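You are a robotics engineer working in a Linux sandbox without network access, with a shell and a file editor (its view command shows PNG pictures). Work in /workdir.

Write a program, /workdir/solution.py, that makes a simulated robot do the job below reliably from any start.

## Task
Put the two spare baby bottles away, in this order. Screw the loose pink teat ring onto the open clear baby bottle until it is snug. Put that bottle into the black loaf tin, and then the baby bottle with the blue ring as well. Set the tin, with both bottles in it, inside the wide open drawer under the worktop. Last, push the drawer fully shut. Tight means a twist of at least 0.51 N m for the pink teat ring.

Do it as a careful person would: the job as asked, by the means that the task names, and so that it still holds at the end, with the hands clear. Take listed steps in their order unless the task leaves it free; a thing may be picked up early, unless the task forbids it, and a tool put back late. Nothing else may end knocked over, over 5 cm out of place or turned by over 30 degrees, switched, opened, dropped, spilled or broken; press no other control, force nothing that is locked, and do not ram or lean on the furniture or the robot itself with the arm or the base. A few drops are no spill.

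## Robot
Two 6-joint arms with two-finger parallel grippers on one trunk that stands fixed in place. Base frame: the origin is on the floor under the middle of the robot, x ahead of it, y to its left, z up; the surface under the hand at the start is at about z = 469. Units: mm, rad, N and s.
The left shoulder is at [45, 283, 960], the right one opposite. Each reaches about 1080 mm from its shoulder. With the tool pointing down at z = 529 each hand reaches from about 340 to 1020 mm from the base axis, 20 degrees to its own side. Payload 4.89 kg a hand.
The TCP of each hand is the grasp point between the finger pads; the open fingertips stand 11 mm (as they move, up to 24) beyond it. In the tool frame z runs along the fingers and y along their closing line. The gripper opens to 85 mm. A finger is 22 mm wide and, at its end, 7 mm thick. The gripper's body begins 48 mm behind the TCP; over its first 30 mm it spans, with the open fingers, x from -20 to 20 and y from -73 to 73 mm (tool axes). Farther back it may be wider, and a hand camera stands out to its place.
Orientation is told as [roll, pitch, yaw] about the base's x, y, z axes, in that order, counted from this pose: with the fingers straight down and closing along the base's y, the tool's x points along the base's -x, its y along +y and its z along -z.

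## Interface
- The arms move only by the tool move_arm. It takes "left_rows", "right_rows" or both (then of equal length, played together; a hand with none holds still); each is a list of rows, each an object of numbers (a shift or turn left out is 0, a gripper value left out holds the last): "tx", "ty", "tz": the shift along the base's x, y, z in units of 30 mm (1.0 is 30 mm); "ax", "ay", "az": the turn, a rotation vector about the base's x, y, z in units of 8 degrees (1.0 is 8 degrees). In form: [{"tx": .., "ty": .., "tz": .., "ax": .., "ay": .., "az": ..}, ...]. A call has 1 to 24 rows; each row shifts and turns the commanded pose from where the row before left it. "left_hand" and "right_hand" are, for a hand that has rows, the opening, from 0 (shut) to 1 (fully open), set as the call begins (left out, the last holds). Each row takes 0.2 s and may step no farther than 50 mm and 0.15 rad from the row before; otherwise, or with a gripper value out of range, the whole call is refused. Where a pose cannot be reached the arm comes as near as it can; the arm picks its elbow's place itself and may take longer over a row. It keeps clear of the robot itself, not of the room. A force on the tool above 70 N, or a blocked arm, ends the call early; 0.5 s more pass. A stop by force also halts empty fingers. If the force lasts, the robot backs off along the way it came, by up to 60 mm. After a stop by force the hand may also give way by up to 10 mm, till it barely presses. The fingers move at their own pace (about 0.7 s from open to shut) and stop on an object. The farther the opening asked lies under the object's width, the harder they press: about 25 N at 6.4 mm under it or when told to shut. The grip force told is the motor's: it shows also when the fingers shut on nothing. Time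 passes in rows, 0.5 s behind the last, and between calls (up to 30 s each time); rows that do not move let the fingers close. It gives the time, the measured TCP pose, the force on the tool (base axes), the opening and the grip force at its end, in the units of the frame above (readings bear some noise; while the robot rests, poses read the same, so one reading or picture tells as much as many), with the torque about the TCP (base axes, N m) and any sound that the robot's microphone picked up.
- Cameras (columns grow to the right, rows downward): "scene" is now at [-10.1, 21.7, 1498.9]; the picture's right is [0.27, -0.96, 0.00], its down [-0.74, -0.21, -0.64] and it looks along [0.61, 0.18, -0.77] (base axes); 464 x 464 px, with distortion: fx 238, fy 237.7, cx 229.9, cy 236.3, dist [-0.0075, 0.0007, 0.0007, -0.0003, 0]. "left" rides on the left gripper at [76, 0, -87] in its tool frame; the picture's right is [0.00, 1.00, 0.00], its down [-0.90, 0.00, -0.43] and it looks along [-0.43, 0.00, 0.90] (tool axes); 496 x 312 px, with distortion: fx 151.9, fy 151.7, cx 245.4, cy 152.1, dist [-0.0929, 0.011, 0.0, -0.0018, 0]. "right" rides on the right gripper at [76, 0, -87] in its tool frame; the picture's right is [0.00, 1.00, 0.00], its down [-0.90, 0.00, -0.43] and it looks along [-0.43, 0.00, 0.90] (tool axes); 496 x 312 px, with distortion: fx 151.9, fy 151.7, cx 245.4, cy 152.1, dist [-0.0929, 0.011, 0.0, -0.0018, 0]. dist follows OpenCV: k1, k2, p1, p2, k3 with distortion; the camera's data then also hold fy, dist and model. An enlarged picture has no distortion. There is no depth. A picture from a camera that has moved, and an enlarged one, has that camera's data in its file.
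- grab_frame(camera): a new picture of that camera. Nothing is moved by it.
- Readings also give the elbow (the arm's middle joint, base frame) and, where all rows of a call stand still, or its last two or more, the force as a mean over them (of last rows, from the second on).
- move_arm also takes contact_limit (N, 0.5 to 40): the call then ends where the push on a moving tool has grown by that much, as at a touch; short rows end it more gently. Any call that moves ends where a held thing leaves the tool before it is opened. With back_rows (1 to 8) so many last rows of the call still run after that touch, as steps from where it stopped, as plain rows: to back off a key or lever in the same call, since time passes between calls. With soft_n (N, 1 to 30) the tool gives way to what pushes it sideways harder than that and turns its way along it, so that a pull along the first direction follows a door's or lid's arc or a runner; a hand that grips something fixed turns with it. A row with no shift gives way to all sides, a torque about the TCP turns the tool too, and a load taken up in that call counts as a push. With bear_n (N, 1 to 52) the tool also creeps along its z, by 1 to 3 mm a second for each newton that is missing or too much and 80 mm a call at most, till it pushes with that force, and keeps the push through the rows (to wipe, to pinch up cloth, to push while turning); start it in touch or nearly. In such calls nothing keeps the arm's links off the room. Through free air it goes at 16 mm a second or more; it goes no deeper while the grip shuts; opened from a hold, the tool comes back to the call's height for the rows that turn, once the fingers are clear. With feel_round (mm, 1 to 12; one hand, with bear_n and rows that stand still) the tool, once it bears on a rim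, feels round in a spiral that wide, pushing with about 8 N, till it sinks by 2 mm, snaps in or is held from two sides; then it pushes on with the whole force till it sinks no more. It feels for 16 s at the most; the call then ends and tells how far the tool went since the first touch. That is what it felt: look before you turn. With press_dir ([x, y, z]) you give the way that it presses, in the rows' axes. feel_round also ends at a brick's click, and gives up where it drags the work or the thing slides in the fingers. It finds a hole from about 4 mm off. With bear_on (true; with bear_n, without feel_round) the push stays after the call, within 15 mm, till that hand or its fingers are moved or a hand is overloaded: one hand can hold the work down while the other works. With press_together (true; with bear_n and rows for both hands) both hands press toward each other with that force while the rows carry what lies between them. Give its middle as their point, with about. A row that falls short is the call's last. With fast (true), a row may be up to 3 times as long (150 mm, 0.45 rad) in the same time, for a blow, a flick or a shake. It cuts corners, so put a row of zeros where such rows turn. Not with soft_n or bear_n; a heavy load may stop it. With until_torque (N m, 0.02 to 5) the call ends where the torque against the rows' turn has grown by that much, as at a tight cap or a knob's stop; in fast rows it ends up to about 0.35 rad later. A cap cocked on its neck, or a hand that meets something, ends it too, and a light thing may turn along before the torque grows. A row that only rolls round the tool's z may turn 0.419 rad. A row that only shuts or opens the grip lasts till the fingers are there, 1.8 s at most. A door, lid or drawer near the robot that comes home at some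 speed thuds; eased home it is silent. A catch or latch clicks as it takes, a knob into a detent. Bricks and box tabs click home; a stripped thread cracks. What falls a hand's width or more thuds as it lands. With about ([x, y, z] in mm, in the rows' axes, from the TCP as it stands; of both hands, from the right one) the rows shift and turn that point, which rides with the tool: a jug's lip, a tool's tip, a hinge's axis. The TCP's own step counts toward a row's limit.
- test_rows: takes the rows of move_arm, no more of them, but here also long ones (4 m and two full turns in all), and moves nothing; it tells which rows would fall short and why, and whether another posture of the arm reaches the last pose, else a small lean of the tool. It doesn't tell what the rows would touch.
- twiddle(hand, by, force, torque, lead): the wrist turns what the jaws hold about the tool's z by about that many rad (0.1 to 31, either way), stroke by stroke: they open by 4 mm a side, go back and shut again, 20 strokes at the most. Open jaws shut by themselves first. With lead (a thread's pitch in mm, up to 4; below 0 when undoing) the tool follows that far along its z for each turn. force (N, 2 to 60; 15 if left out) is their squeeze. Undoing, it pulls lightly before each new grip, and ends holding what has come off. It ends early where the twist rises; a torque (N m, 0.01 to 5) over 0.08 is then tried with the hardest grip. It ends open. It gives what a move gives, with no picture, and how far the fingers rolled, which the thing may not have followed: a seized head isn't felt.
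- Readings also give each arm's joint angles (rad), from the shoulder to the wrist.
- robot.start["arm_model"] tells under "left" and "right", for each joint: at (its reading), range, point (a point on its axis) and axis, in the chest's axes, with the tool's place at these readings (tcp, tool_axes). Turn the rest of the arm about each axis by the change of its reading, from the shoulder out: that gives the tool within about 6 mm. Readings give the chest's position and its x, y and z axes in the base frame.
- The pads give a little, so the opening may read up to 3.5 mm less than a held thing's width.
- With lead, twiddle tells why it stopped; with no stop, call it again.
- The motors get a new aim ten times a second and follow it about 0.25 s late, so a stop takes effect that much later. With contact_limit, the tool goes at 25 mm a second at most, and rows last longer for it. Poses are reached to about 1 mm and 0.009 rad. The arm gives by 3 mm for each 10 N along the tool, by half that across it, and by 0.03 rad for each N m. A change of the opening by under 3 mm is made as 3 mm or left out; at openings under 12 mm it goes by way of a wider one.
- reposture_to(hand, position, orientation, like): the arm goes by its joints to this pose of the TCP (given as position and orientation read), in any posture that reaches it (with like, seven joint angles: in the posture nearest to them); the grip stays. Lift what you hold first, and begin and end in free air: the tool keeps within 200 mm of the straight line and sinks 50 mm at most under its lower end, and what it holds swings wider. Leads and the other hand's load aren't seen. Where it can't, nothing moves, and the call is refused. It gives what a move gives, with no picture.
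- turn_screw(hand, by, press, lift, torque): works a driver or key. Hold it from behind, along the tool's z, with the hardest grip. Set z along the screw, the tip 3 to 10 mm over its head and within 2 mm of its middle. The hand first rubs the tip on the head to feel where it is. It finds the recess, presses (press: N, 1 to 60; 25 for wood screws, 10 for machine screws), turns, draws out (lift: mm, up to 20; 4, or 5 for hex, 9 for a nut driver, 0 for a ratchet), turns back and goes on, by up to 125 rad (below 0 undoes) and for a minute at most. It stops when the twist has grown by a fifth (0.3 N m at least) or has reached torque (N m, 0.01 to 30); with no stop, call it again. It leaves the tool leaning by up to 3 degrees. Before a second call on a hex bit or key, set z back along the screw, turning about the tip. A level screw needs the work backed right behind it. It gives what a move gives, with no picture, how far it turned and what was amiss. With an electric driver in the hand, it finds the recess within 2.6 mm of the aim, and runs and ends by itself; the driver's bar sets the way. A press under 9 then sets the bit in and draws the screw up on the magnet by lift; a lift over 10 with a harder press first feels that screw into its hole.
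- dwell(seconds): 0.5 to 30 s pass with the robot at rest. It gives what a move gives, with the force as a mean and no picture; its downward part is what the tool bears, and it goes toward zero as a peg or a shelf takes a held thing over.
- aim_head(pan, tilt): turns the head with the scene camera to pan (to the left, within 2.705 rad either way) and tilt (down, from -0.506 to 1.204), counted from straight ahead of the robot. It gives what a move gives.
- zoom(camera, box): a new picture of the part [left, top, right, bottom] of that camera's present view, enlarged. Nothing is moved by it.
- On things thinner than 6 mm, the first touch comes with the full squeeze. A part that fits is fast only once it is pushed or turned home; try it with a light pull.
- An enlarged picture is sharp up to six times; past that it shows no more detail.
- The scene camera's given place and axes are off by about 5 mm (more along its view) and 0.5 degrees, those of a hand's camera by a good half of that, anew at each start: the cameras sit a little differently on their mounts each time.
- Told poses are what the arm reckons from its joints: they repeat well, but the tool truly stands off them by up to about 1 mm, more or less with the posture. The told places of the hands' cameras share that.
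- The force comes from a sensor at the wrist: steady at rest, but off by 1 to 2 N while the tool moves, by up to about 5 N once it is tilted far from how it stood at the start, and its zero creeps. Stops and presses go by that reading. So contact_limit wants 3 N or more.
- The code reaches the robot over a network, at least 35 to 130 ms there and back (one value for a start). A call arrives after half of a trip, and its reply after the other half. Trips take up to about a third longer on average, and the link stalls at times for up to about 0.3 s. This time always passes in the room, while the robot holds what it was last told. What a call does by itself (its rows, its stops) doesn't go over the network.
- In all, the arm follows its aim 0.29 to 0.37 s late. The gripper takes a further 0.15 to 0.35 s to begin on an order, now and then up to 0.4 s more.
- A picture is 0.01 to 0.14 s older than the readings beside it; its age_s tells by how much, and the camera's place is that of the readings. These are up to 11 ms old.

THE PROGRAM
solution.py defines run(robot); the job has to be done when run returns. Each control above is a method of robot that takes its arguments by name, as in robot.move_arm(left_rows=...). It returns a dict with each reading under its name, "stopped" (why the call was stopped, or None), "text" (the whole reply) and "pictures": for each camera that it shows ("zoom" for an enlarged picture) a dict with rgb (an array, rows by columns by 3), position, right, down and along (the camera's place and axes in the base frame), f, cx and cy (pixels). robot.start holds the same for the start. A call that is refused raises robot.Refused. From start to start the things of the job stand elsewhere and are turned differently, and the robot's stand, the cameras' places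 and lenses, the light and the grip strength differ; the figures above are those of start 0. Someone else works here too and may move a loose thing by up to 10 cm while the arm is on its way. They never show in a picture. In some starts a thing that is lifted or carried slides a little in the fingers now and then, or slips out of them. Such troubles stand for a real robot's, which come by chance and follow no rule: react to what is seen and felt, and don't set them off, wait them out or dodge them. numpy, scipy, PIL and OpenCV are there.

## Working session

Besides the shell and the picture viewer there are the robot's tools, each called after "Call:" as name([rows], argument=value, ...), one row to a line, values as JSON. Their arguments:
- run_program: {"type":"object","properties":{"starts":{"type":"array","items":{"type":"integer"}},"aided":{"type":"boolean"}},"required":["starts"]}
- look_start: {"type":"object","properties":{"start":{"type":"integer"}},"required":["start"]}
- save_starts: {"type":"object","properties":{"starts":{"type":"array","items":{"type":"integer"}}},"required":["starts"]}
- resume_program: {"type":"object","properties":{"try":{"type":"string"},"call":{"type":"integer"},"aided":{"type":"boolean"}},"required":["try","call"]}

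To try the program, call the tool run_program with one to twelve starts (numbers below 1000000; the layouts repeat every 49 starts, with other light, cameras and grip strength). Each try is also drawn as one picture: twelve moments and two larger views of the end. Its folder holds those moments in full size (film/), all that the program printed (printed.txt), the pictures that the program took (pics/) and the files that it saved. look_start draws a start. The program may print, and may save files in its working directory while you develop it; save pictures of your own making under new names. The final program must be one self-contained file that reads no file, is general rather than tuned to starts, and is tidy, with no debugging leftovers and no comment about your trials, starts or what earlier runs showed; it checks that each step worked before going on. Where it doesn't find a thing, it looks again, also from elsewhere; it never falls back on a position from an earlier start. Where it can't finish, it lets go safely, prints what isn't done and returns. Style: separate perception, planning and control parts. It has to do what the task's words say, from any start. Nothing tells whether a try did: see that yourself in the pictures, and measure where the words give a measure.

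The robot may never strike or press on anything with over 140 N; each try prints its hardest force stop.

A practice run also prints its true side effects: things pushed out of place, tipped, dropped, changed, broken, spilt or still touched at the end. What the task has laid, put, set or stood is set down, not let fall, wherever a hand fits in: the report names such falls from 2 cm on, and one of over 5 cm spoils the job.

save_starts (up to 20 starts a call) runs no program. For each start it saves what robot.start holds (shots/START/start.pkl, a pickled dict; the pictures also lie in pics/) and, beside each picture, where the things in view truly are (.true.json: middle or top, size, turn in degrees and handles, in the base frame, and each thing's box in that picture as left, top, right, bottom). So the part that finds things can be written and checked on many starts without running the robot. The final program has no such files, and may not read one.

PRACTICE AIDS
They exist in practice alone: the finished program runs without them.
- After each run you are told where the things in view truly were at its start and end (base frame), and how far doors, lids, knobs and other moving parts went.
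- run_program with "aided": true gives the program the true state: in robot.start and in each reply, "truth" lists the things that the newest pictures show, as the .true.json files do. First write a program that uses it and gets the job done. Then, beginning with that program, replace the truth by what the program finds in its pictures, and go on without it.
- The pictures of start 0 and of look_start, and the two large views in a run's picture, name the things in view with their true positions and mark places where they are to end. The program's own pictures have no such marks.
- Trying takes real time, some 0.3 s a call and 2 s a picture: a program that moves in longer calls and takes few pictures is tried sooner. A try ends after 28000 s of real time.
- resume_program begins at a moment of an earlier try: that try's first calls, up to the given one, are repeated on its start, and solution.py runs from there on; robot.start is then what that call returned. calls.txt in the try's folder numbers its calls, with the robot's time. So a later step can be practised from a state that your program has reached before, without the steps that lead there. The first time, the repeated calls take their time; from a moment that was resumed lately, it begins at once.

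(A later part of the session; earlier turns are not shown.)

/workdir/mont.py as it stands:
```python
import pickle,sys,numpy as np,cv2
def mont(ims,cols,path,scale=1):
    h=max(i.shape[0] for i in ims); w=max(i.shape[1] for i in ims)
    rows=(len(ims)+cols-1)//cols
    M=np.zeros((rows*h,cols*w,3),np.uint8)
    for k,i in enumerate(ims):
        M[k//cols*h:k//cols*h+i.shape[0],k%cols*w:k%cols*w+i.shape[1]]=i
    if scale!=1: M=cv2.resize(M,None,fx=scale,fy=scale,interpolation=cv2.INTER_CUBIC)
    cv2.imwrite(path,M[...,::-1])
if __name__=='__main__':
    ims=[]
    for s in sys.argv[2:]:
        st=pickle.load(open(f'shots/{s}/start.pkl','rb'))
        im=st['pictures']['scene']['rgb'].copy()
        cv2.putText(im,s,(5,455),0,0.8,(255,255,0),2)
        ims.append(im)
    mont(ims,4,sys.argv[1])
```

View /workdir/view/a.png

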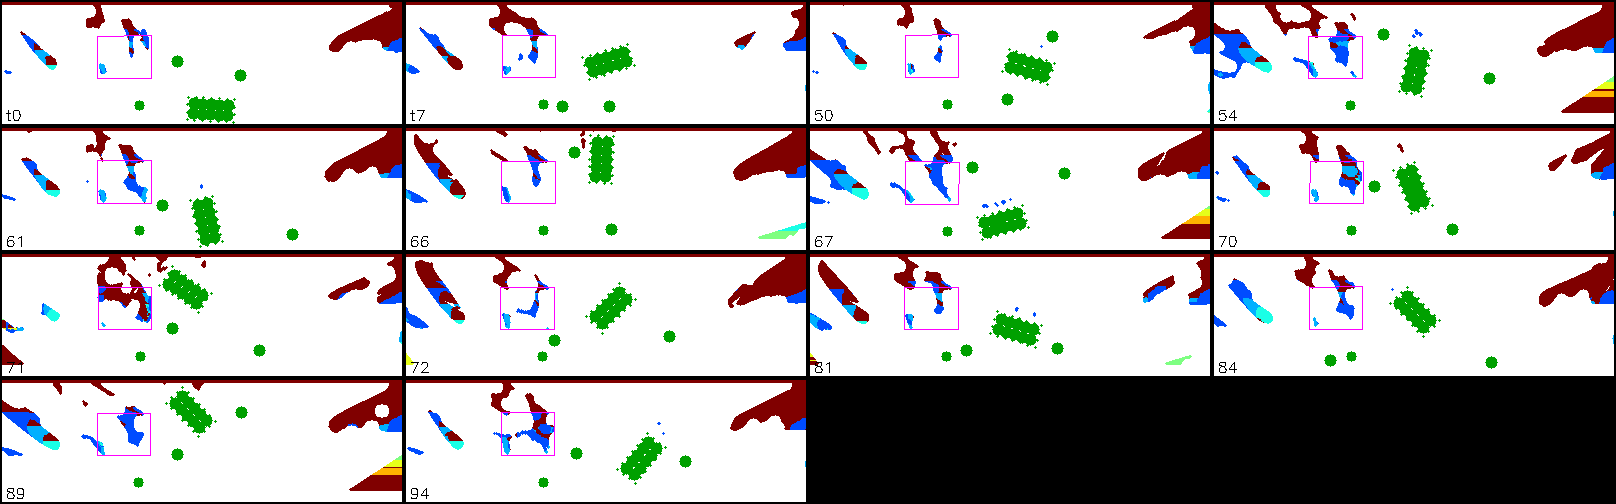

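```bash
cd /workdir && ls && wc -l src/*.py && cat build.sh && cat src/a_model.py src/c_scene.py src/c_camera.py
```

```text
__pycache__
build.sh
cam.py
data.py
fake.py
fakeall.sh
mont.py
mp.py
o0.pkl
o1
o1.pkl
o2
pics
prof.py
runs
sec.py
sec2.py
shots
solution.py
src
start0
t_clut.py
t_d.py
t_fit.py
t_glob.py
t_held.py
t_kin.py
t_lines.py
t_neck.py
t_neck2.py
t_open.py
t_open2.py
t_open3.py
t_pad.py
t_plan.py
t_plate.py
t_room.py
t_top.py
t_v1.py
t_why.py
tab.py
view
    80 src/_c_camera_v1.py
  1523 src/_truth_v1.py
   153 src/a_model.py
   105 src/b_kin.py
   111 src/c_camera.py
   278 src/c_fit.py
    76 src/c_scene.py
   619 src/d_plan.py
    28 src/e1.py
    27 src/e2.py
    17 src/e3.py
    13 src/e4.py
    15 src/e5.py
    16 src/e6.py
   265 src/e_ctrl.py
   170 src/f_job.py
    68 src/x_lib.py
    78 src/z_truth.py
  3642 total
#!/bin/bash
# build.sh truth|real
cd /workdir/src
if [ "$1" = truth ]; then cat a_model.py b_kin.py c_scene.py c_camera.py d_plan.py e_ctrl.py f_job.py z_truth.py > ../solution.py
elif [ "$1" = dev ]; then cat a_model.py b_kin.py c_scene.py c_camera.py c_see.py d_plan.py e_ctrl.py f_job.py z_dev.py > ../solution.py
else cat a_model.py b_kin.py c_scene.py c_camera.py c_see.py d_plan.py e_ctrl.py f_job.py > ../solution.py; fi
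python3 -m py_compile ../solution.py
"""Put two baby bottles away: screw the pink ring on, stand both bottles in the loaf tin,
set the tin in the open drawer and push the drawer shut.

Parts: known sizes, geometry, kinematics, perception, planning, control, the job.
Units are mm, rad, N and s; poses are 4 x 4 matrices in the base frame, often in batches.
"""
import copy
import functools
import math
from dataclasses import dataclass, field, replace

import cv2
import numpy as np
from scipy.spatial.transform import Rotation, Slerp

# ======================================================================================
# Known sizes
# ======================================================================================

# The fitted kitchen, in the room frame: the origin lies under the middle of the open
# drawer, u points into the cupboards and v to the left. Where it stands is found by sight.
WORKTOP_Z = 910.0
WORKTOP_EDGE_U = 146.0
WALL_U, UPSTAND_Z = 740.0, 1014.0
FRONTS_U = 161.0
WALL_CUPBOARD_U, WALL_CUPBOARD_Z = 390.0, 1350.0
UPPER_HANDLE_U, UPPER_HANDLE_Z, UPPER_HANDLE_HALF = 124.0, 791.0, 262.0
DRAWER_FLOOR_Z = 469.0
DRAWER_TOP_Z, DRAWER_SIDE_Z = 710.0, 607.0
DRAWER_HALF = 457.0
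DRAWER_BACK_U = 210.0
PANEL_OUT_U, PANEL_IN_U, PANEL_HALF = -259.0, -241.0, 497.0
HANDLE_U, HANDLE_Z, HANDLE_HALF = -296.0, 568.0, 250.0
DRAWER_TRAVEL = FRONTS_U - PANEL_OUT_U

# The things. Heights count from a thing's foot.
BOTTLE_RADIUS, BOTTLE_HEIGHT, NECK_RADIUS = 29.5, 112.0, 22.5
BAND_RADIUS, BAND_HEIGHT, RING_HEIGHT = 26.0, 15.0, 51.0
RING_TIGHT_Z = 101.5           # foot of a ring that is screwed home
RING_SEATED_Z = 104.0          # foot of a ring that has dropped over the neck
TIN_HALF, TIN_FOOT_HALF, TIN_HEIGHT = (125.0, 65.0), (108.0, 48.0), 70.0
TIN_FLOOR_Z = 4.0
TIN_FLANGE = 6.5
TIN_SLOT = 62.0                # the bottles stand this far from the tin's middle
WEIGHT_OF_TIN = 4.5

SNUG_TORQUE = 0.51

OPEN, RING, PINK, BLUE, TIN = "open bottle", "pink ring", "pink bottle", "blue bottle", "loaf tin"
HANDS = ("left", "right")


class Setback(Exception):
    """A step did not go as planned; it may be tried again after a new look."""


# ======================================================================================
# Geometry
# ======================================================================================

UP = np.array([0.0, 0.0, 1.0])


def vec(x, y, z):
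    return np.stack(np.broadcast_arrays(x, y, z), -1).astype(float)


def length(v):
    return np.sqrt(dot(v, v))


def unit(v):
    return v / np.maximum(length(v), 1e-9)[..., None]


def dot(a, b):
    return np.einsum("...i,...i->...", a, b)


def wrap(angle):
    return (angle + math.pi) % (2 * math.pi) - math.pi


def combinations(*axes):
    """Every combination of the given values, as one flat array for each axis."""
    return [a.ravel() for a in np.meshgrid(*axes, indexing="ij")]


def from_axes(position, x, z):
    position, x, z = np.broadcast_arrays(position, x, z)
    pose = np.zeros(position.shape[:-1] + (4, 4))
    pose[..., :3, :] = np.stack([x, np.cross(z, x), z, position], -1)
    pose[..., 3, 3] = 1.0
    return pose


def frame(position, yaw=0.0):
    """An upright frame."""
    return from_axes(position, vec(np.cos(yaw), np.sin(yaw), 0.0), UP)


def tool_frame(position, heading, pitch, side=1):
    """A tool pose with a level closing line; side 1 has the camera below, -1 above."""
    ahead = vec(np.cos(heading), np.sin(heading), 0.0)
    cos, sin = np.cos(pitch)[..., None], np.sin(pitch)[..., None]
    x = -(sin * ahead + cos * UP) * np.asarray(side)[..., None]
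    return from_axes(position, x, cos * ahead - sin * UP)


def origin(pose):
    return pose[..., :3, 3]


def yaw_of(pose):
    return np.arctan2(pose[..., 1, 0], pose[..., 0, 0])


def shifted(pose, shift):
    return frame(shift) @ pose


def backed(pose, distance):
    """The tool drawn back along its fingers."""
    return shifted(pose, -np.asarray(distance)[..., None] * pose[..., :3, 2])


def turned(pose, point, angle):
    """The pose turned about the vertical through a point."""
    return frame(point, angle) @ frame(-np.asarray(point)) @ pose


def placed(pose, points):
    """Points (..., K, 3) given in the pose's axes, in the outer frame."""
    return points @ np.swapaxes(pose[..., :3, :3], -1, -2) + origin(pose)[..., None, :]


def local(pose, points):
    """Points of the outer frame, in the axes of one pose."""
    return (points - origin(pose)) @ pose[:3, :3]


def turn_between(a, b):
    return Rotation.from_matrix(b[..., :3, :3] @ np.swapaxes(a[..., :3, :3], -1, -2)).as_rotvec()


def straight(a, b, count):
    """Evenly spaced poses from a to b, both included."""
    share = np.linspace(0.0, 1.0, count)[:, None]
    poses = frame(origin(a) + share * (origin(b) - origin(a)))
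    poses[:, :3, :3] = Rotation.from_rotvec(share * turn_between(a, b)).as_matrix() @ a[:3, :3]
    return poses


# ======================================================================================
# Perception
# ======================================================================================

def thing_spheres(name):
    """Spheres [x, y, z, radius] that cover a thing, in its own frame."""
    if name == TIN:
        x, y = np.array(TIN_HALF) - 8
        rim = [(a, b, 63, 8) for a in np.linspace(-x, x, 7) for b in (-y, y)]
        rim += [(a, b, 63, 8) for a in (-x, x) for b in (-y / 3, y / 3)]
        return np.array(rim + [(a, b, 27, 30) for a in np.linspace(-85, 85, 5) for b in (-25, 25)], float)
    body = [(28, 31), (50, 30), (75, 30), (89, 24)]
    stack = {OPEN: body, RING: [(18, 27), (41, 10)]}.get(name, body + [(108, 26), (141, 12)])
    return np.array([(0, 0, z, radius) for z, radius in stack], float)


def moved_spheres(pose, spheres):
    return np.c_[placed(pose, spheres[:, :3]), spheres[:, 3]]


class Clutter:
    """Whatever else stands on the worktop, as a map of heights in the room frame."""

    CELL, STOREY, TALLEST = 5.0, 10.0, 400.0
    CORNER = np.array([WORKTOP_EDGE_U - 200, -1500.0])
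    SHAPE = (160, 520)

    def __init__(self, room, heights):
        self.room, self.heights = room, heights
        levels = np.arange(0.0, self.TALLEST + 200, self.STOREY, dtype=np.float32)
        self.gaps = np.full(self.SHAPE + levels.shape, 1000.0, np.float32)
        for height in np.unique(heights[heights > 0]):
            beside = cv2.distanceTransform(np.uint8(heights < height), cv2.DIST_L2, 5) * self.CELL
            np.minimum(self.gaps, np.hypot(beside[..., None], np.maximum(levels - np.float32(height), 0)), out=self.gaps)

    @classmethod
    def cells(cls):
        """The cells' places on the worktop."""
        u, v = np.indices(cls.SHAPE) * cls.CELL + cls.CORNER[:, None, None]
        return vec(u, v, WORKTOP_Z)

    @classmethod
    def cell_of(cls, places):
        return tuple(np.moveaxis(np.clip(np.rint((places - cls.CORNER) / cls.CELL), 0, np.array(cls.SHAPE) - 1).astype(int), -1, 0))

    def distance(self, points):
        high = points[..., 2] - WORKTOP_Z
        level = np.clip(np.rint(high / self.STOREY), 0, self.gaps.shape[2] - 1).astype(int)
        return np.hypot(self.gaps[self.cell_of(local(self.room, points)[..., :2]) + (level,)], np.minimum(high, 0))


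@dataclass
class Scene:
    """What is known of the room: its frame, the clutter, the things' poses, the drawer's travel."""
    room: np.ndarray
    clutter: Clutter
    things: dict = field(default_factory=dict)
    pushed: float = 0.0

    def over_tin(self, pose):
        if TIN not in self.things:
            return False
        return bool((np.abs(local(self.things[TIN], origin(pose))[:2]) < TIN_HALF).all())

    def in_tin(self, name):
        return name in self.things and self.over_tin(self.things[name])

    def in_drawer(self, name):
        return name in self.things and self.things[name][2, 3] < DRAWER_TOP_Z

    def spheres(self, besides=()):
        """Spheres that cover the things."""
        return np.vstack([np.zeros((0, 4))] + [moved_spheres(pose, thing_spheres(name))
                                               for name, pose in self.things.items() if name not in besides])


class Picture:
    """One picture with its camera's pose (x right, y down, z along the view) and lens."""

    def __init__(self, camera, data, mount, blockers):
        self.camera, self.rgb, self.blockers = camera, np.asarray(data["rgb"]), blockers
        self.told = from_axes(np.array(data["position"]), unit(np.array(data["right"])), unit(np.array(data["along"])))
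        self.pose = self.told @ mount
        self.focal = np.array([data["f"], data.get("fy", data["f"])], float)
        self.centre = np.array([data["cx"], data["cy"]], float)
        self.dist = np.zeros(5) if data.get("dist") is None else np.array(data["dist"], float)
        self.size = np.array(self.rgb.shape[1::-1])
        self._tones = {}

    def project(self, points):
        """Pixels (column, row) of points; NaN for points that are not before the lens."""
        seen = local(self.pose, points)
        with np.errstate(invalid="ignore", divide="ignore"):
            flat = seen[..., :2] / seen[..., 2:]
        squared = dot(flat, flat)
        flat = np.where(((seen[..., 2] > 5) & (squared < 9))[..., None], flat, np.nan)
        if self.dist.any():
            k1, k2, p1, p2, _ = self.dist
            x, y = flat[..., 0], flat[..., 1]
            flat = (flat * (1 + k1 * squared + k2 * squared ** 2)[..., None]
                    + np.stack([2 * p1 * x * y + p2 * (squared + 2 * x * x), p1 * (squared + 2 * y * y) + 2 * p2 * x * y], -1))
        return self.centre + self.focal * flat

    def rays(self, pixels):
        """Unit directions of the lines of sight through pixels."""
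        lens = np.array([[self.focal[0], 0, self.centre[0]], [0, self.focal[1], self.centre[1]], [0, 0, 1]])
        flat = cv2.undistortPointsIter(np.reshape(pixels, (-1, 1, 2)).astype(float), lens, self.dist, None, None,
                                       (cv2.TERM_CRITERIA_COUNT, 20, 0)).reshape(np.shape(pixels))
        return unit(vec(flat[..., 0], flat[..., 1], 1.0)) @ self.pose[:3, :3].T

    def scale_at(self, point):
        """Pixels to a millimetre at a point."""
        return self.focal[0] / max(local(self.pose, point)[2], 30.0)

    def tone(self, weights, blur):
        """A weighted sum of the colours' logarithms; its differences do not depend on light or colour cast."""
        key = (weights, round(blur, 1))
        if key not in self._tones:
            smooth = cv2.GaussianBlur(self.rgb.astype(np.float32), (0, 0), key[1])
            self._tones[key] = np.log(smooth + 10.0) @ np.float32(weights)
        return self._tones[key]

    def depths(self, spheres):
        """For every fourth pixel, how far the view is free of the spheres."""
        rays = self.rays(np.stack(np.meshgrid(*(np.arange(0, n + 4, 4) for n in self.size)), -1))
        toward, radii = spheres[:, :3] - origin(self.pose), spheres[:, 3] * 1.2
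        ahead = rays @ toward.T
        hit = (dot(toward, toward) - ahead ** 2 < radii ** 2) & (ahead > 0) & (length(toward) > radii + 12)
        return np.where(hit, ahead, np.inf).min(-1, initial=np.inf)

    def free_depths(self):
        return self.depths(self.blockers)

    def hidden_by(self, spheres):
        """The same picture with other spheres standing in the way."""
        twin = copy.copy(self)
        twin.blockers, twin.free_depths = spheres, self.depths(spheres)
        return twin

    def shows(self, points, pixels):
        """Which of the points, given with their pixels, lie in the picture and are not hidden."""
        inside = ((pixels > 1) & (pixels < self.size - 2)).all(-1)
        cell = np.where(inside[..., None], pixels / 4 + 0.5, 0).astype(int)
        return inside & (self.free_depths[cell[..., 1], cell[..., 0]] > length(points - origin(self.pose)))


class Cameras:
    """Takes pictures, and keeps what has been learnt of how the cameras sit on their mounts."""

    def __init__(self, body):
        self.body = body
        self.mounts = {camera: np.eye(4) for camera in ("scene",) + HANDS}
        self.first = [self._picture(camera, data) for camera, data in body.robot.start["pictures"].items()]
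        self.plain = {picture.camera: picture for picture in self.first}
        self.in_tool = {hand: np.linalg.inv(body.pose(hand)) @ self.plain[hand].told for hand in HANDS}

    def _picture(self, camera, data):
        return Picture(camera, data, self.mounts[camera], np.vstack([self.body.spheres(hand) for hand in HANDS]))

    def whole(self, camera):
        self.plain[camera] = self._picture(camera, self.body.call("grab_frame", camera=camera)["pictures"][camera])
        return self.plain[camera]

    def aim_head(self, target):
        """Turn the head toward a point and take a whole picture."""
        sight = target - origin(self.plain["scene"].pose)
        tilt = math.atan2(-sight[2], length(sight[:2]))
        self.body.call("aim_head", pan=math.atan2(sight[1], sight[0]), tilt=float(np.clip(tilt, -0.5, 1.2)))
        return self.whole("scene")

    def close_up(self, camera, points):
        """An enlarged picture of the part of a camera's view that holds the points, or None."""
        view = copy.copy(self.plain[camera])
        if camera in HANDS:
            view.told = self.body.pose(camera) @ self.in_tool[camera]
        view.pose = view.told @ self.mounts[camera]
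        pixels = view.project(points)
        pixels = np.clip(pixels[np.isfinite(pixels[:, 0])], 0, view.size)
        if len(pixels) == 0 or np.ptp(pixels, axis=0).min() < 3:
            return None
        half = view.size / 2 * np.clip((np.ptp(pixels, axis=0) / view.size).max(), 1 / 6, 0.8)
        middle = np.clip((pixels.min(0) + pixels.max(0)) / 2, half, view.size - 1 - half)
        reply = self.body.call("zoom", camera=camera, box=[int(edge) for edge in np.r_[middle - half, middle + half]])
        return self._picture(camera, reply["pictures"]["zoom"])
```

```bash
cd /workdir && cat src/c_fit.py && cat t_clut.py data.py
```

```text
# Tones: weights of red, green and blue. Patterns: weights of the left, the middle and the right of an edge.
LIGHT, PINKISH, BLUISH, MILKY = (1 / 3, 1 / 3, 1 / 3), (1.0, -2.0, 1.0), (-1.0, 0.0, 1.0), (-0.7, 0.3, 1.4)
STEP, DROP, DARK_LINE, BRIGHT_LINE = (1, 0, -1), (-1, 0, 1), (1, -2, 1), (-1, 2, -1)


@dataclass
class Edge:
    """A line (N, K, 3) that N trial poses would show, and the contrast that is expected across it."""
    points: np.ndarray
    tone: tuple
    pattern: tuple
    usual: float               # the contrast that counts half
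    weight: float = 1.0
    either_way: bool = False


def evidence(picture, edges, reach):
    """For each trial pose, how well its edges match the picture (up to 1) and what share of them is in view."""
    match = seen = whole = 0.0
    for edge in edges:
        pixels = picture.project(edge.points).astype(np.float32)
        steps, middles = np.diff(pixels, axis=1), (pixels[:, 1:] + pixels[:, :-1]) / 2
        points = (edge.points[:, 1:] + edge.points[:, :-1]) / 2
        shown = picture.shows(points, middles)
        left = np.nan_to_num(steps[..., ::-1] * np.float32([reach, -reach]) / (length(steps)[..., None] + 1e-6))
        tone, middles = picture.tone(edge.tone, 0.5 * reach), np.nan_to_num(middles)
        contrast = sum(weight * cv2.remap(tone, middles + side * left, None, cv2.INTER_LINEAR, borderMode=cv2.BORDER_REPLICATE)
                       for side, weight in zip((1, 0, -1), edge.pattern) if weight)
        contrast = np.abs(contrast) if edge.either_way else contrast
        spans = edge.weight * length(np.cross(np.diff(edge.points, axis=1), unit(points - origin(picture.pose))))
        match += (spans * shown * contrast / (np.abs(contrast) + edge.usual)).sum(1)
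        seen += (spans * shown).sum(1)
        whole += spans.sum(1)
    return match / whole, seen / whole


def refine(score, start, spread, rounds=6, count=160):
    """Values near the start that score best, found by drawing ever closer round the best of each round."""
    random, middle, shape = np.random.default_rng(0), np.asarray(start, float), np.diag(np.square(spread))
    for _ in range(rounds):
        trials = random.multivariate_normal(middle, shape, count)
        trials[0] = middle
        best = trials[np.argsort(-score(trials))[:count // 10]]
        middle, shape = best.mean(0), 0.1 * shape + 1.2 * np.cov(best.T)
    return middle


def peaks(score, trials, apart, count):
    """The trials that score best, no two of them closer than given in every value."""
    values = np.concatenate([score(trials[start:start + 2000]) for start in range(0, len(trials), 2000)])
    best = []
    while len(best) < count and np.isfinite(values).any():
        best.append(trials[np.argmax(values)])
        values[(np.abs(trials - best[-1]) < apart).all(1)] = -np.inf
    return best


def poses_at(values, z):
    """Upright frames from rows of x, y and perhaps yaw."""
    values = np.asarray(values)
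    return frame(vec(values[..., 0], values[..., 1], z), values[..., 2] if values.shape[-1] > 2 else 0.0)


# ---- the room

def mirrored(*lines):
    """Lines on the left half of the drawer, and their twins on the right half."""
    return list(lines) + [((b[0], -b[1], b[2]), (a[0], -a[1], a[2]), *rest) for a, b, *rest in lines]


# From, to, pattern, usual contrast, weight. A step is lighter on the left of its way.
ROOM_LINES = mirrored(
    ((WALL_U, 0, UPSTAND_Z), (WALL_U, 800, UPSTAND_Z), STEP, 0.4, 0.6),
    ((WORKTOP_EDGE_U, 0, WORKTOP_Z - 1), (WORKTOP_EDGE_U, 700, WORKTOP_Z - 1), STEP, 0.1, 0.5),
    ((FRONTS_U, PANEL_HALF, DRAWER_TOP_Z + 3), (FRONTS_U, 0, DRAWER_TOP_Z + 3), STEP, 0.2, 1.0),
    ((FRONTS_U, PANEL_HALF + 3, DRAWER_TOP_Z + 15), (FRONTS_U, PANEL_HALF + 3, 850), DARK_LINE, 0.1, 2.0),
    ((UPPER_HANDLE_U, 0, UPPER_HANDLE_Z), (UPPER_HANDLE_U, UPPER_HANDLE_HALF, UPPER_HANDLE_Z), DARK_LINE, 0.3, 1.5),
    ((UPPER_HANDLE_U, 224, UPPER_HANDLE_Z), (FRONTS_U, 224, UPPER_HANDLE_Z), DARK_LINE, 0.3, 4.0),
    ((PANEL_IN_U, 0, DRAWER_TOP_Z), (PANEL_IN_U, PANEL_HALF, DRAWER_TOP_Z), STEP, 0.15, 1.0),
    ((PANEL_IN_U, PANEL_HALF - 3, DRAWER_TOP_Z), (PANEL_OUT_U, PANEL_HALF - 3, DRAWER_TOP_Z), STEP, 0.15, 6.0),
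    ((PANEL_OUT_U, PANEL_HALF, DRAWER_TOP_Z), (PANEL_OUT_U, 0, DRAWER_TOP_Z), STEP, 0.15, 1.0),
    ((PANEL_IN_U, DRAWER_HALF, DRAWER_SIDE_Z), (UPPER_HANDLE_U, DRAWER_HALF, DRAWER_SIDE_Z), STEP, 0.15, 1.0),
)
MOUNT_SPREAD = np.array([5.0, 5.0, 8.0, 0.009, 0.009, 0.009])


def room_match(picture, rooms, reach):
    """How well the kitchen's lines fit a picture, for each of the trial room frames."""
    edges = [Edge(placed(rooms, np.linspace(a, b, 2 + int(math.dist(a, b) / (30 * reach)))), LIGHT, *rest) for a, b, *rest in ROOM_LINES]
    return evidence(picture, edges, reach)[0]


def mounts_at(values):
    mounts = frame(values[..., :3])
    mounts[..., :3, :3] = Rotation.from_rotvec(values[..., 3:]).as_matrix()
    return mounts


def find_mount(picture, room):
    """The small shift and turn of a camera on its mount with which its picture fits the room, and how well."""
    spread = MOUNT_SPREAD * (0.6 if picture.camera in HANDS else 1.0)

    def score(reach):
        return lambda values: (room_match(picture, picture.pose @ np.linalg.inv(picture.told @ mounts_at(values)) @ room, reach)
                               - 0.002 * dot(values / spread, values / spread))

    best = refine(score(1.4), refine(score(2.5), np.zeros(6), spread * 1.5, 5, 300), spread * 0.5, 8, 300)
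    return mounts_at(best), score(1.4)(best[None])[0]


def find_room(pictures):
    """The room frame that fits the whole pictures best, and how well; the hands' cameras have the last word."""
    def score(reach, chosen=pictures):
        return lambda values: np.mean([room_match(picture, poses_at(values, 0.0), reach) for picture in chosen], 0)

    ahead, aside, yaw = combinations(np.arange(380.0, 800.0, 20.0), np.arange(-500.0, 501.0, 50.0), np.radians(np.arange(-66, 67, 3.0)))
    trials = np.c_[ahead * np.cos(yaw) - aside * np.sin(yaw), ahead * np.sin(yaw) + aside * np.cos(yaw), yaw]
    found = np.array([refine(score(2.5), peak, (25, 25, 0.03)) for peak in peaks(score(4.0), trials, (60, 60, 0.1), 4)])
    best = found[np.argmax(score(2.5)(found))]
    exact = score(1.6, [picture for picture in pictures if picture.camera in HANDS])
    best = refine(exact, best, (8, 8, 0.008))
    return poses_at(best, 0.0), exact(best[None])[0]


# ---- the fingers

PAD_CORNERS = np.array([(-10, 43, -28.2), (-10, 43, 8.4), (12, 43, 8.4), (12, 48.8, 8.4), (12, 48.8, -28.2), (12, 43, -28.2), (12, 43, 8.4)])


def find_hand_mount(picture, tool):
    """The shift of a hand's camera on its mount with which the open finger pads fit its picture."""
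    picture = picture.hidden_by(np.zeros((0, 4)))
    line = np.vstack([np.linspace(a, b, 2 + int(length(a - b) / 3), endpoint=False) for a, b in zip(PAD_CORNERS, PAD_CORNERS[1:])])

    def score(reach):
        return lambda shifts: evidence(picture, [Edge(placed(tool @ frame(-shifts), line * [1, side, 1]), LIGHT, STEP, 0.2, either_way=True)
                                                 for side in (1, -1)], reach)[0]

    shift = refine(score(1.0), refine(score(2.0), np.zeros(3), (3, 3, 3), 4), (1, 1, 1), 4)
    return frame(picture.told[:3, :3].T @ tool[:3, :3] @ shift)


# ---- the things

BOTTLE_PROFILE = np.array([(26.2, 0), (28.7, 5), (28.7, 86), (NECK_RADIUS, 101), (NECK_RADIUS, BOTTLE_HEIGHT)])
BAND_PROFILE = np.array([(BAND_RADIUS, 0), (BAND_RADIUS, BAND_HEIGHT - 2), (BAND_RADIUS - 2, BAND_HEIGHT)])
TEAT_RADIUS = 17.0


def round_points(feet, eye, radius, height, angle):
    """Points (N, K, 3) on upright round things; the angle counts from the side that faces the eye."""
    angle = angle + np.arctan2(*(eye - feet).T[1::-1])[:, None]
    return feet[:, None] + vec(radius * np.cos(angle), radius * np.sin(angle), height)


def circle(feet, eye, radius, height, spacing, half_angle=math.pi):
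    return round_points(feet, eye, radius, height, np.linspace(-half_angle, half_angle, 3 + int(2 * half_angle * radius / spacing)))


def round_outline(feet, eye, profile, spacing):
    """The outline of a turned shape as the eye sees it, with the inside on its left."""
    (radius, height), sight = profile.T, eye - feet
    slope = np.diff(radius) / np.diff(height)
    grazing = np.arccos(np.clip((radius[:-1] + slope * (sight[:, 2:] - height[:-1])) / length(sight[:, :2])[:, None], -1, 1))
    angle = np.repeat(np.c_[np.zeros(len(feet)), grazing, math.pi * (sight[:, 2] > height[-1])], 2, axis=1)[:, 1:-1]
    radius, height = np.repeat(radius, 2), np.repeat(height, 2)
    spans = np.hypot(np.diff(height), radius[1:] * np.diff(angle).mean(0))
    marks = np.interp(np.linspace(0, spans.sum(), 2 + int(spans.sum() / spacing)), np.r_[0, np.cumsum(spans)], np.arange(len(radius)))
    blend = np.maximum(1 - np.abs(np.r_[marks, marks[-2::-1]] - np.arange(len(radius))[:, None]), 0)
    side = np.r_[np.ones(len(marks)), -np.ones(len(marks) - 1)]
    return round_points(feet, eye, radius @ blend, height @ blend, side * (angle @ blend))


def tin_outline(poses, eye, spacing, inset=None):
    """The tin's outline as the eye sees it, or the line so far in from its rim; the inside is on the left."""
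    corners = []
    eyes = np.einsum("nji,nj->ni", poses[:, :3, :3], eye - origin(poses))
    for quarter in range(4):
        out, on = frame(np.zeros(3), quarter * math.pi / 2)[:3, :2].T
        (rim, rim_half), (foot, foot_half) = (np.roll(half, quarter) - (inset or 1.5) for half in (TIN_HALF, TIN_FOOT_HALF))
        facing = (eyes @ out - foot > eyes[:, 2] * (rim - foot) / TIN_HEIGHT)[:, None] & (inset is None)
        for share in np.linspace(-1, 1, 2 + int(2 * rim_half / spacing)):
            corners.append(np.where(facing, foot * out + share * (foot_half - 8) * on, rim * out + share * (rim_half - 10) * on + TIN_HEIGHT * UP))
    return placed(poses, np.stack(corners + corners[:1], 1))


def edges_of(name, poses, eye, spacing):
    """The edges that a thing shows to the eye at each of the poses; the faint ones only at a fine spacing."""
    feet = origin(poses)
    if name == TIN:
        return [Edge(tin_outline(poses, eye, 2.5 * spacing, inset), LIGHT, DROP, 0.25, weight)
                for inset, weight in ((None, 0.5), (1.5, 1.0), (9.5, 0.6))[:3 if spacing < 15 else 1]]
    if name == OPEN:
        outline, rim = round_outline(feet, eye, BOTTLE_PROFILE, spacing), circle(feet, eye, NECK_RADIUS - 0.5, BOTTLE_HEIGHT, spacing)
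        if spacing < 5:
            return [Edge(outline, MILKY, STEP, 0.06, either_way=True), Edge(rim, LIGHT, BRIGHT_LINE, 0.05, 2.0 if spacing < 3 else 0.5)]
        return [Edge(outline, BLUISH, STEP, 0.02, 0.65), Edge(outline, LIGHT, STEP, 0.05, 0.35)]
    feet, tone = feet + (name != RING) * RING_TIGHT_Z * UP, BLUISH if name == BLUE else PINKISH
    return [Edge(round_outline(feet, eye, BAND_PROFILE, spacing), tone, STEP, 0.2),
            Edge(circle(feet, eye, TEAT_RADIUS, BAND_HEIGHT, spacing, 1.7), tone, DROP, 0.2)]


@dataclass
class Match:
    """Where a thing fits some pictures best, how well, and how many pictures' worth of it is in view."""
    pose: np.ndarray
    quality: float
    seen: float


def locate(name, pictures, places, z):
    """The best fit of an upright thing at height z, near one of the trial places (x, y) or (x, y, yaw)."""
    middle = np.r_[places[:, :2].mean(0), z + 60]

    def judge(values, reach, spacing):
        poses = poses_at(values, z)
        return np.sum([evidence(picture, edges_of(name, poses, origin(picture.pose), spacing), max(1.4, reach * picture.scale_at(middle)))
                       for picture in pictures], 0)

    def score(reach, spacing):
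        return lambda values: np.array([1.0, -0.1]) @ judge(values, reach, spacing)

    size = np.array([1.0, 1.0, 0.007])[:places.shape[1]]
    rough = peaks(score(8.0, 20.0) if name == TIN else score(5.0, 13.0), places, 25 * size, 4)
    found = np.array([refine(score(3.0, 8.0), place, 5 * size, 3, 100) for place in rough])
    found = np.where([[length(places[:, :2] - place[:2]).min() < 12] for place in found], found, rough)
    best = found[np.argmax(score(2.5, 6.0)(found))]
    best = refine(score(1.0, 4.0), refine(score(1.5, 4.0), best, 6 * size, 4, 200), 1.5 * size, 3, 100)
    match, seen = judge(best[None], 2.5, 6.0)[:, 0]
    return Match(poses_at(best, z), match / max(seen, 0.3), seen)


# ---- the clutter

def disc(radius):
    return cv2.getStructuringElement(cv2.MORPH_ELLIPSE, (2 * round(radius / Clutter.CELL) + 1,) * 2)


def worktop_view(picture, scene):
    """Three masks of the clutter map's cells: seen bare, seen covered by something strange, covered by a known thing."""
    cells = Clutter.cells()
    points = placed(scene.room, cells)
    pixels = picture.project(points).astype(np.float32)
    in_view = picture.shows(points, pixels) & (np.abs(cells[..., 0] - (WORKTOP_EDGE_U + WALL_U) / 2) < (WALL_U - WORKTOP_EDGE_U) / 2 - 12)
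    shown = in_view & picture.hidden_by(scene.spheres() + [0, 0, 0, 5]).shows(points, pixels)
    if shown.sum() < 500:
        return np.zeros((3,) + Clutter.SHAPE, bool)

    def unusual(tone, blur):
        """The tone at each cell, less what is usual for some way round it."""
        values = cv2.remap(picture.tone(tone, blur), np.nan_to_num(pixels), None, cv2.INTER_LINEAR)
        values = np.where(shown, values - np.median(values[shown]), 0).astype(np.float32)
        return values - (cv2.medianBlur(np.uint8(np.clip(128 + 400 * values, 0, 255)), 81) - np.float32(128)) / 400

    light, blue, pink = unusual(LIGHT, 0.5), unusual(BLUISH, 1.5), unusual(PINKISH, 1.5)
    wiry = cv2.morphologyEx(light, cv2.MORPH_BLACKHAT, disc(10)) > 0.25
    strange = shown & (wiry | (light < -0.65) | (blue > 0.07) | (np.hypot(blue, pink) > 0.3))
    strange = cv2.morphologyEx(np.uint8(strange), cv2.MORPH_CLOSE, disc(35))
    strange = cv2.dilate(strange, disc(5 if picture.camera in HANDS else 10)) > 0
    return shown & ~strange, shown & strange, in_view & ~shown


def map_clutter(pictures, scene):
    """How high something strange may stand at each cell: up to where a camera saw bare worktop past it."""
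    cells = Clutter.cells()
    bare, strange, covered = np.stack([worktop_view(picture, scene) for picture in pictures], 1)
    taken = ~bare.any(0) & (strange.any(0) | ~covered.any(0)) & (cells[..., 0] > WORKTOP_EDGE_U + 40)
    for x, y, _, radius in moved_spheres(np.linalg.inv(scene.room), scene.spheres()):
        taken &= length(cells[..., :2] - [x, y]) > radius + 15
    heights = np.where(cv2.morphologyEx(np.uint8(taken), cv2.MORPH_OPEN, disc(5)) > 0, Clutter.TALLEST, 0.0)
    for picture, seen_bare in zip(pictures, bare):
        eye = local(scene.room, origin(picture.pose)) - [0, 0, WORKTOP_Z]
        for height in np.arange(80.0, eye[2] - 60, 40.0):
            passed = seen_bare[Clutter.cell_of(eye[:2] + (cells[..., :2] - eye[:2]) * eye[2] / (eye[2] - height))]
            heights[passed] = np.minimum(heights[passed], height)
    return Clutter(scene.room, heights)


from data import *
import sys
def cmap(r):
    PS=[load(f) for t in ('first','head','survey') for f in sorted(glob.glob(r+f'/p*_{t}.pkl'))]; room=mounts_of(r)['room']
    sc=Scene(room,None,{n:true(PS[-1],n) for n in (OPEN,RING,BLUE,TIN)}); return map_clutter(PS,sc),sc,PS[-1].d['room']
def pic(c,sc,troom):
    im=cv2.applyColorMap(np.uint8(c.heights/400*255),cv2.COLORMAP_JET)[...,::-1].copy(); im[c.heights==0]=255
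    P=lambda q:tuple(int(x) for x in np.rint((q[:2]-Clutter.CORNER)/5)[::-1])
    for s in moved_spheres(np.linalg.inv(sc.room),sc.spheres()): cv2.circle(im,P(s),int(s[3]/5),(0,160,0),-1)
    cv2.polylines(im,[np.array([P(local(sc.room,q)) for q in placed(troom,vec([365,365,576,576],[1,269,269,1],910))])],True,(255,0,255))
    return np.pad(im[38:,50:450][::-1,::-1],((2,2),(2,2),(0,0)))
if __name__=='__main__':
    ims=[]
    for r in sorted(glob.glob('/workdir/runs/'+sys.argv[1])):
        t=time.time(); ims.append(pic(*cmap(r))); cv2.putText(ims[-1],r[-2:],(5,120),0,.5,(0,0,0))
    print(time.time()-t); show(ims,4,'a.png')
import sys,time,json,pickle,glob,os
PARTS=[f for f in ('a_model','b_kin','c_scene','c_camera','c_fit','c_see','d_plan') if os.path.exists(f'/workdir/src/{f}.py')]
for _f in PARTS: exec(compile(open(f'/workdir/src/{_f}.py').read(),_f,'exec'))
from mont import mont
TRUE = {OPEN: 'pink baby bottle', PINK: 'pink baby bottle', BLUE: 'chilled milk bottle', TIN: 'loaf tin', RING: 'pink teat ring'}
def load(f,cal=True):
    d=pickle.load(open(f,'rb')); p=Picture.__new__(Picture); p.__dict__.update(d['pic']); p.d=d; p.file=f
    p._tones={}
    if not hasattr(p,'blockers'): p.blockers=np.vstack([np.column_stack(ARMS[h].spheres(*p.robot[h])) for h in HANDS])
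    if cal and 'mounts' not in d: p.pose=p.told@mounts_of(os.path.dirname(f))[p.camera]
    return p
@functools.cache
def mounts_of(run):
    c=run+'/mounts.pkl'
    if os.path.exists(c): return pickle.load(open(c,'rb'))
    P={p.camera:p for p in (load(f,False) for f in sorted(glob.glob(run+'/p*_first.pkl')))}; M={}
    for h in HANDS:
        tool=ARMS[h].pose(P[h].robot[h][0]); M[h]=find_hand_mount(P[h],tool); P[h].pose=P[h].told@M[h]
    room=find_room(list(P.values()))[0]; M['scene']=find_mount(P['scene'],room)[0]; M['room']=room
    pickle.dump(M,open(c,'wb')); return M
def true(p,name):
    t=p.d['truth'][TRUE[name]]
    return frame(np.r_[t['centre'][:2],t['foot_top_z'][0]],math.radians(t['yaw']) if name==TIN else 0.)
def files(pat,runs='01[56]_*'): return sorted(glob.glob(f'/workdir/runs/{runs}/p*_{pat}.pkl'))
def show(ims,cols,path,size=None):
    ims=[i if i.ndim==3 else np.dstack([i]*3) for i in ims]
    if size: ims=[cv2.resize(i,(size,int(size*i.shape[0]/i.shape[1])),interpolation=cv2.INTER_AREA) for i in ims]
    W=max(i.shape[1] for i in ims); rows=[]
    for k in range(0,len(ims),cols):
        r=ims[k:k+cols]; H=max(i.shape[0] for i in r); o=np.zeros((H,W*cols,3),np.uint8)
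        for j,i in enumerate(r): o[:i.shape[0],j*W:j*W+i.shape[1]]=i
        rows.append(o)
    cv2.imwrite('/workdir/view/'+path,np.vstack(rows)[...,::-1])
class StartBody:
    def __init__(s,st):
        s.reading=st; s.robot=s; s.start=st
        s.arms={h:Arm(st['arm_model'][h],np.array(st['chest position'])) for h in HANDS}
    def pose(s,hand):
        pose=frame(np.array(s.reading[f"{hand}_position"])); pose[:3,:3]=Rotation.from_euler("xyz",s.reading[f"{hand}_orientation"]).as_matrix()@np.diag([-1.,1,-1]); return pose
    def joints(s,hand): return np.array(s.reading[f"{hand}_joint angles"])[REAL_JOINTS]
    def opening(s,hand): return s.reading[f"{hand}_opening"]
    def spheres(s,hand): return np.column_stack(s.arms[hand].spheres(s.joints(hand),s.opening(hand)))
def shot(n):
    st=pickle.load(open(f'/workdir/shots/{n}/start.pkl','rb')); b=StartBody(st); T={}
    for c in ('scene','left','right'):
        j=json.load(open(f'/workdir/shots/{n}/pics/000_{c}.true.json'))
        for t in (j if isinstance(j,list) else j['things']): T[t['name']]=t
    d=T['wide middle drawer inside']; room=frame(np.array(d['top'])*[1,1,0],math.radians(d['yaw']+90))
    return b,T,room
ARMS=shot(0)[0].arms
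def draw(p,im,edges,col,k=1):
    for e in edges:
        q=p.project(e.points[0]); q=q[np.isfinite(q).all(1)]
        for a in q: cv2.circle(im,tuple(int(x) for x in np.rint(((a+.5)*k-.5)*16)),14,col,-1,cv2.LINE_AA,4)
    return im
IN_TOOL=Cameras(shot(0)[0]).in_tool['left']
```

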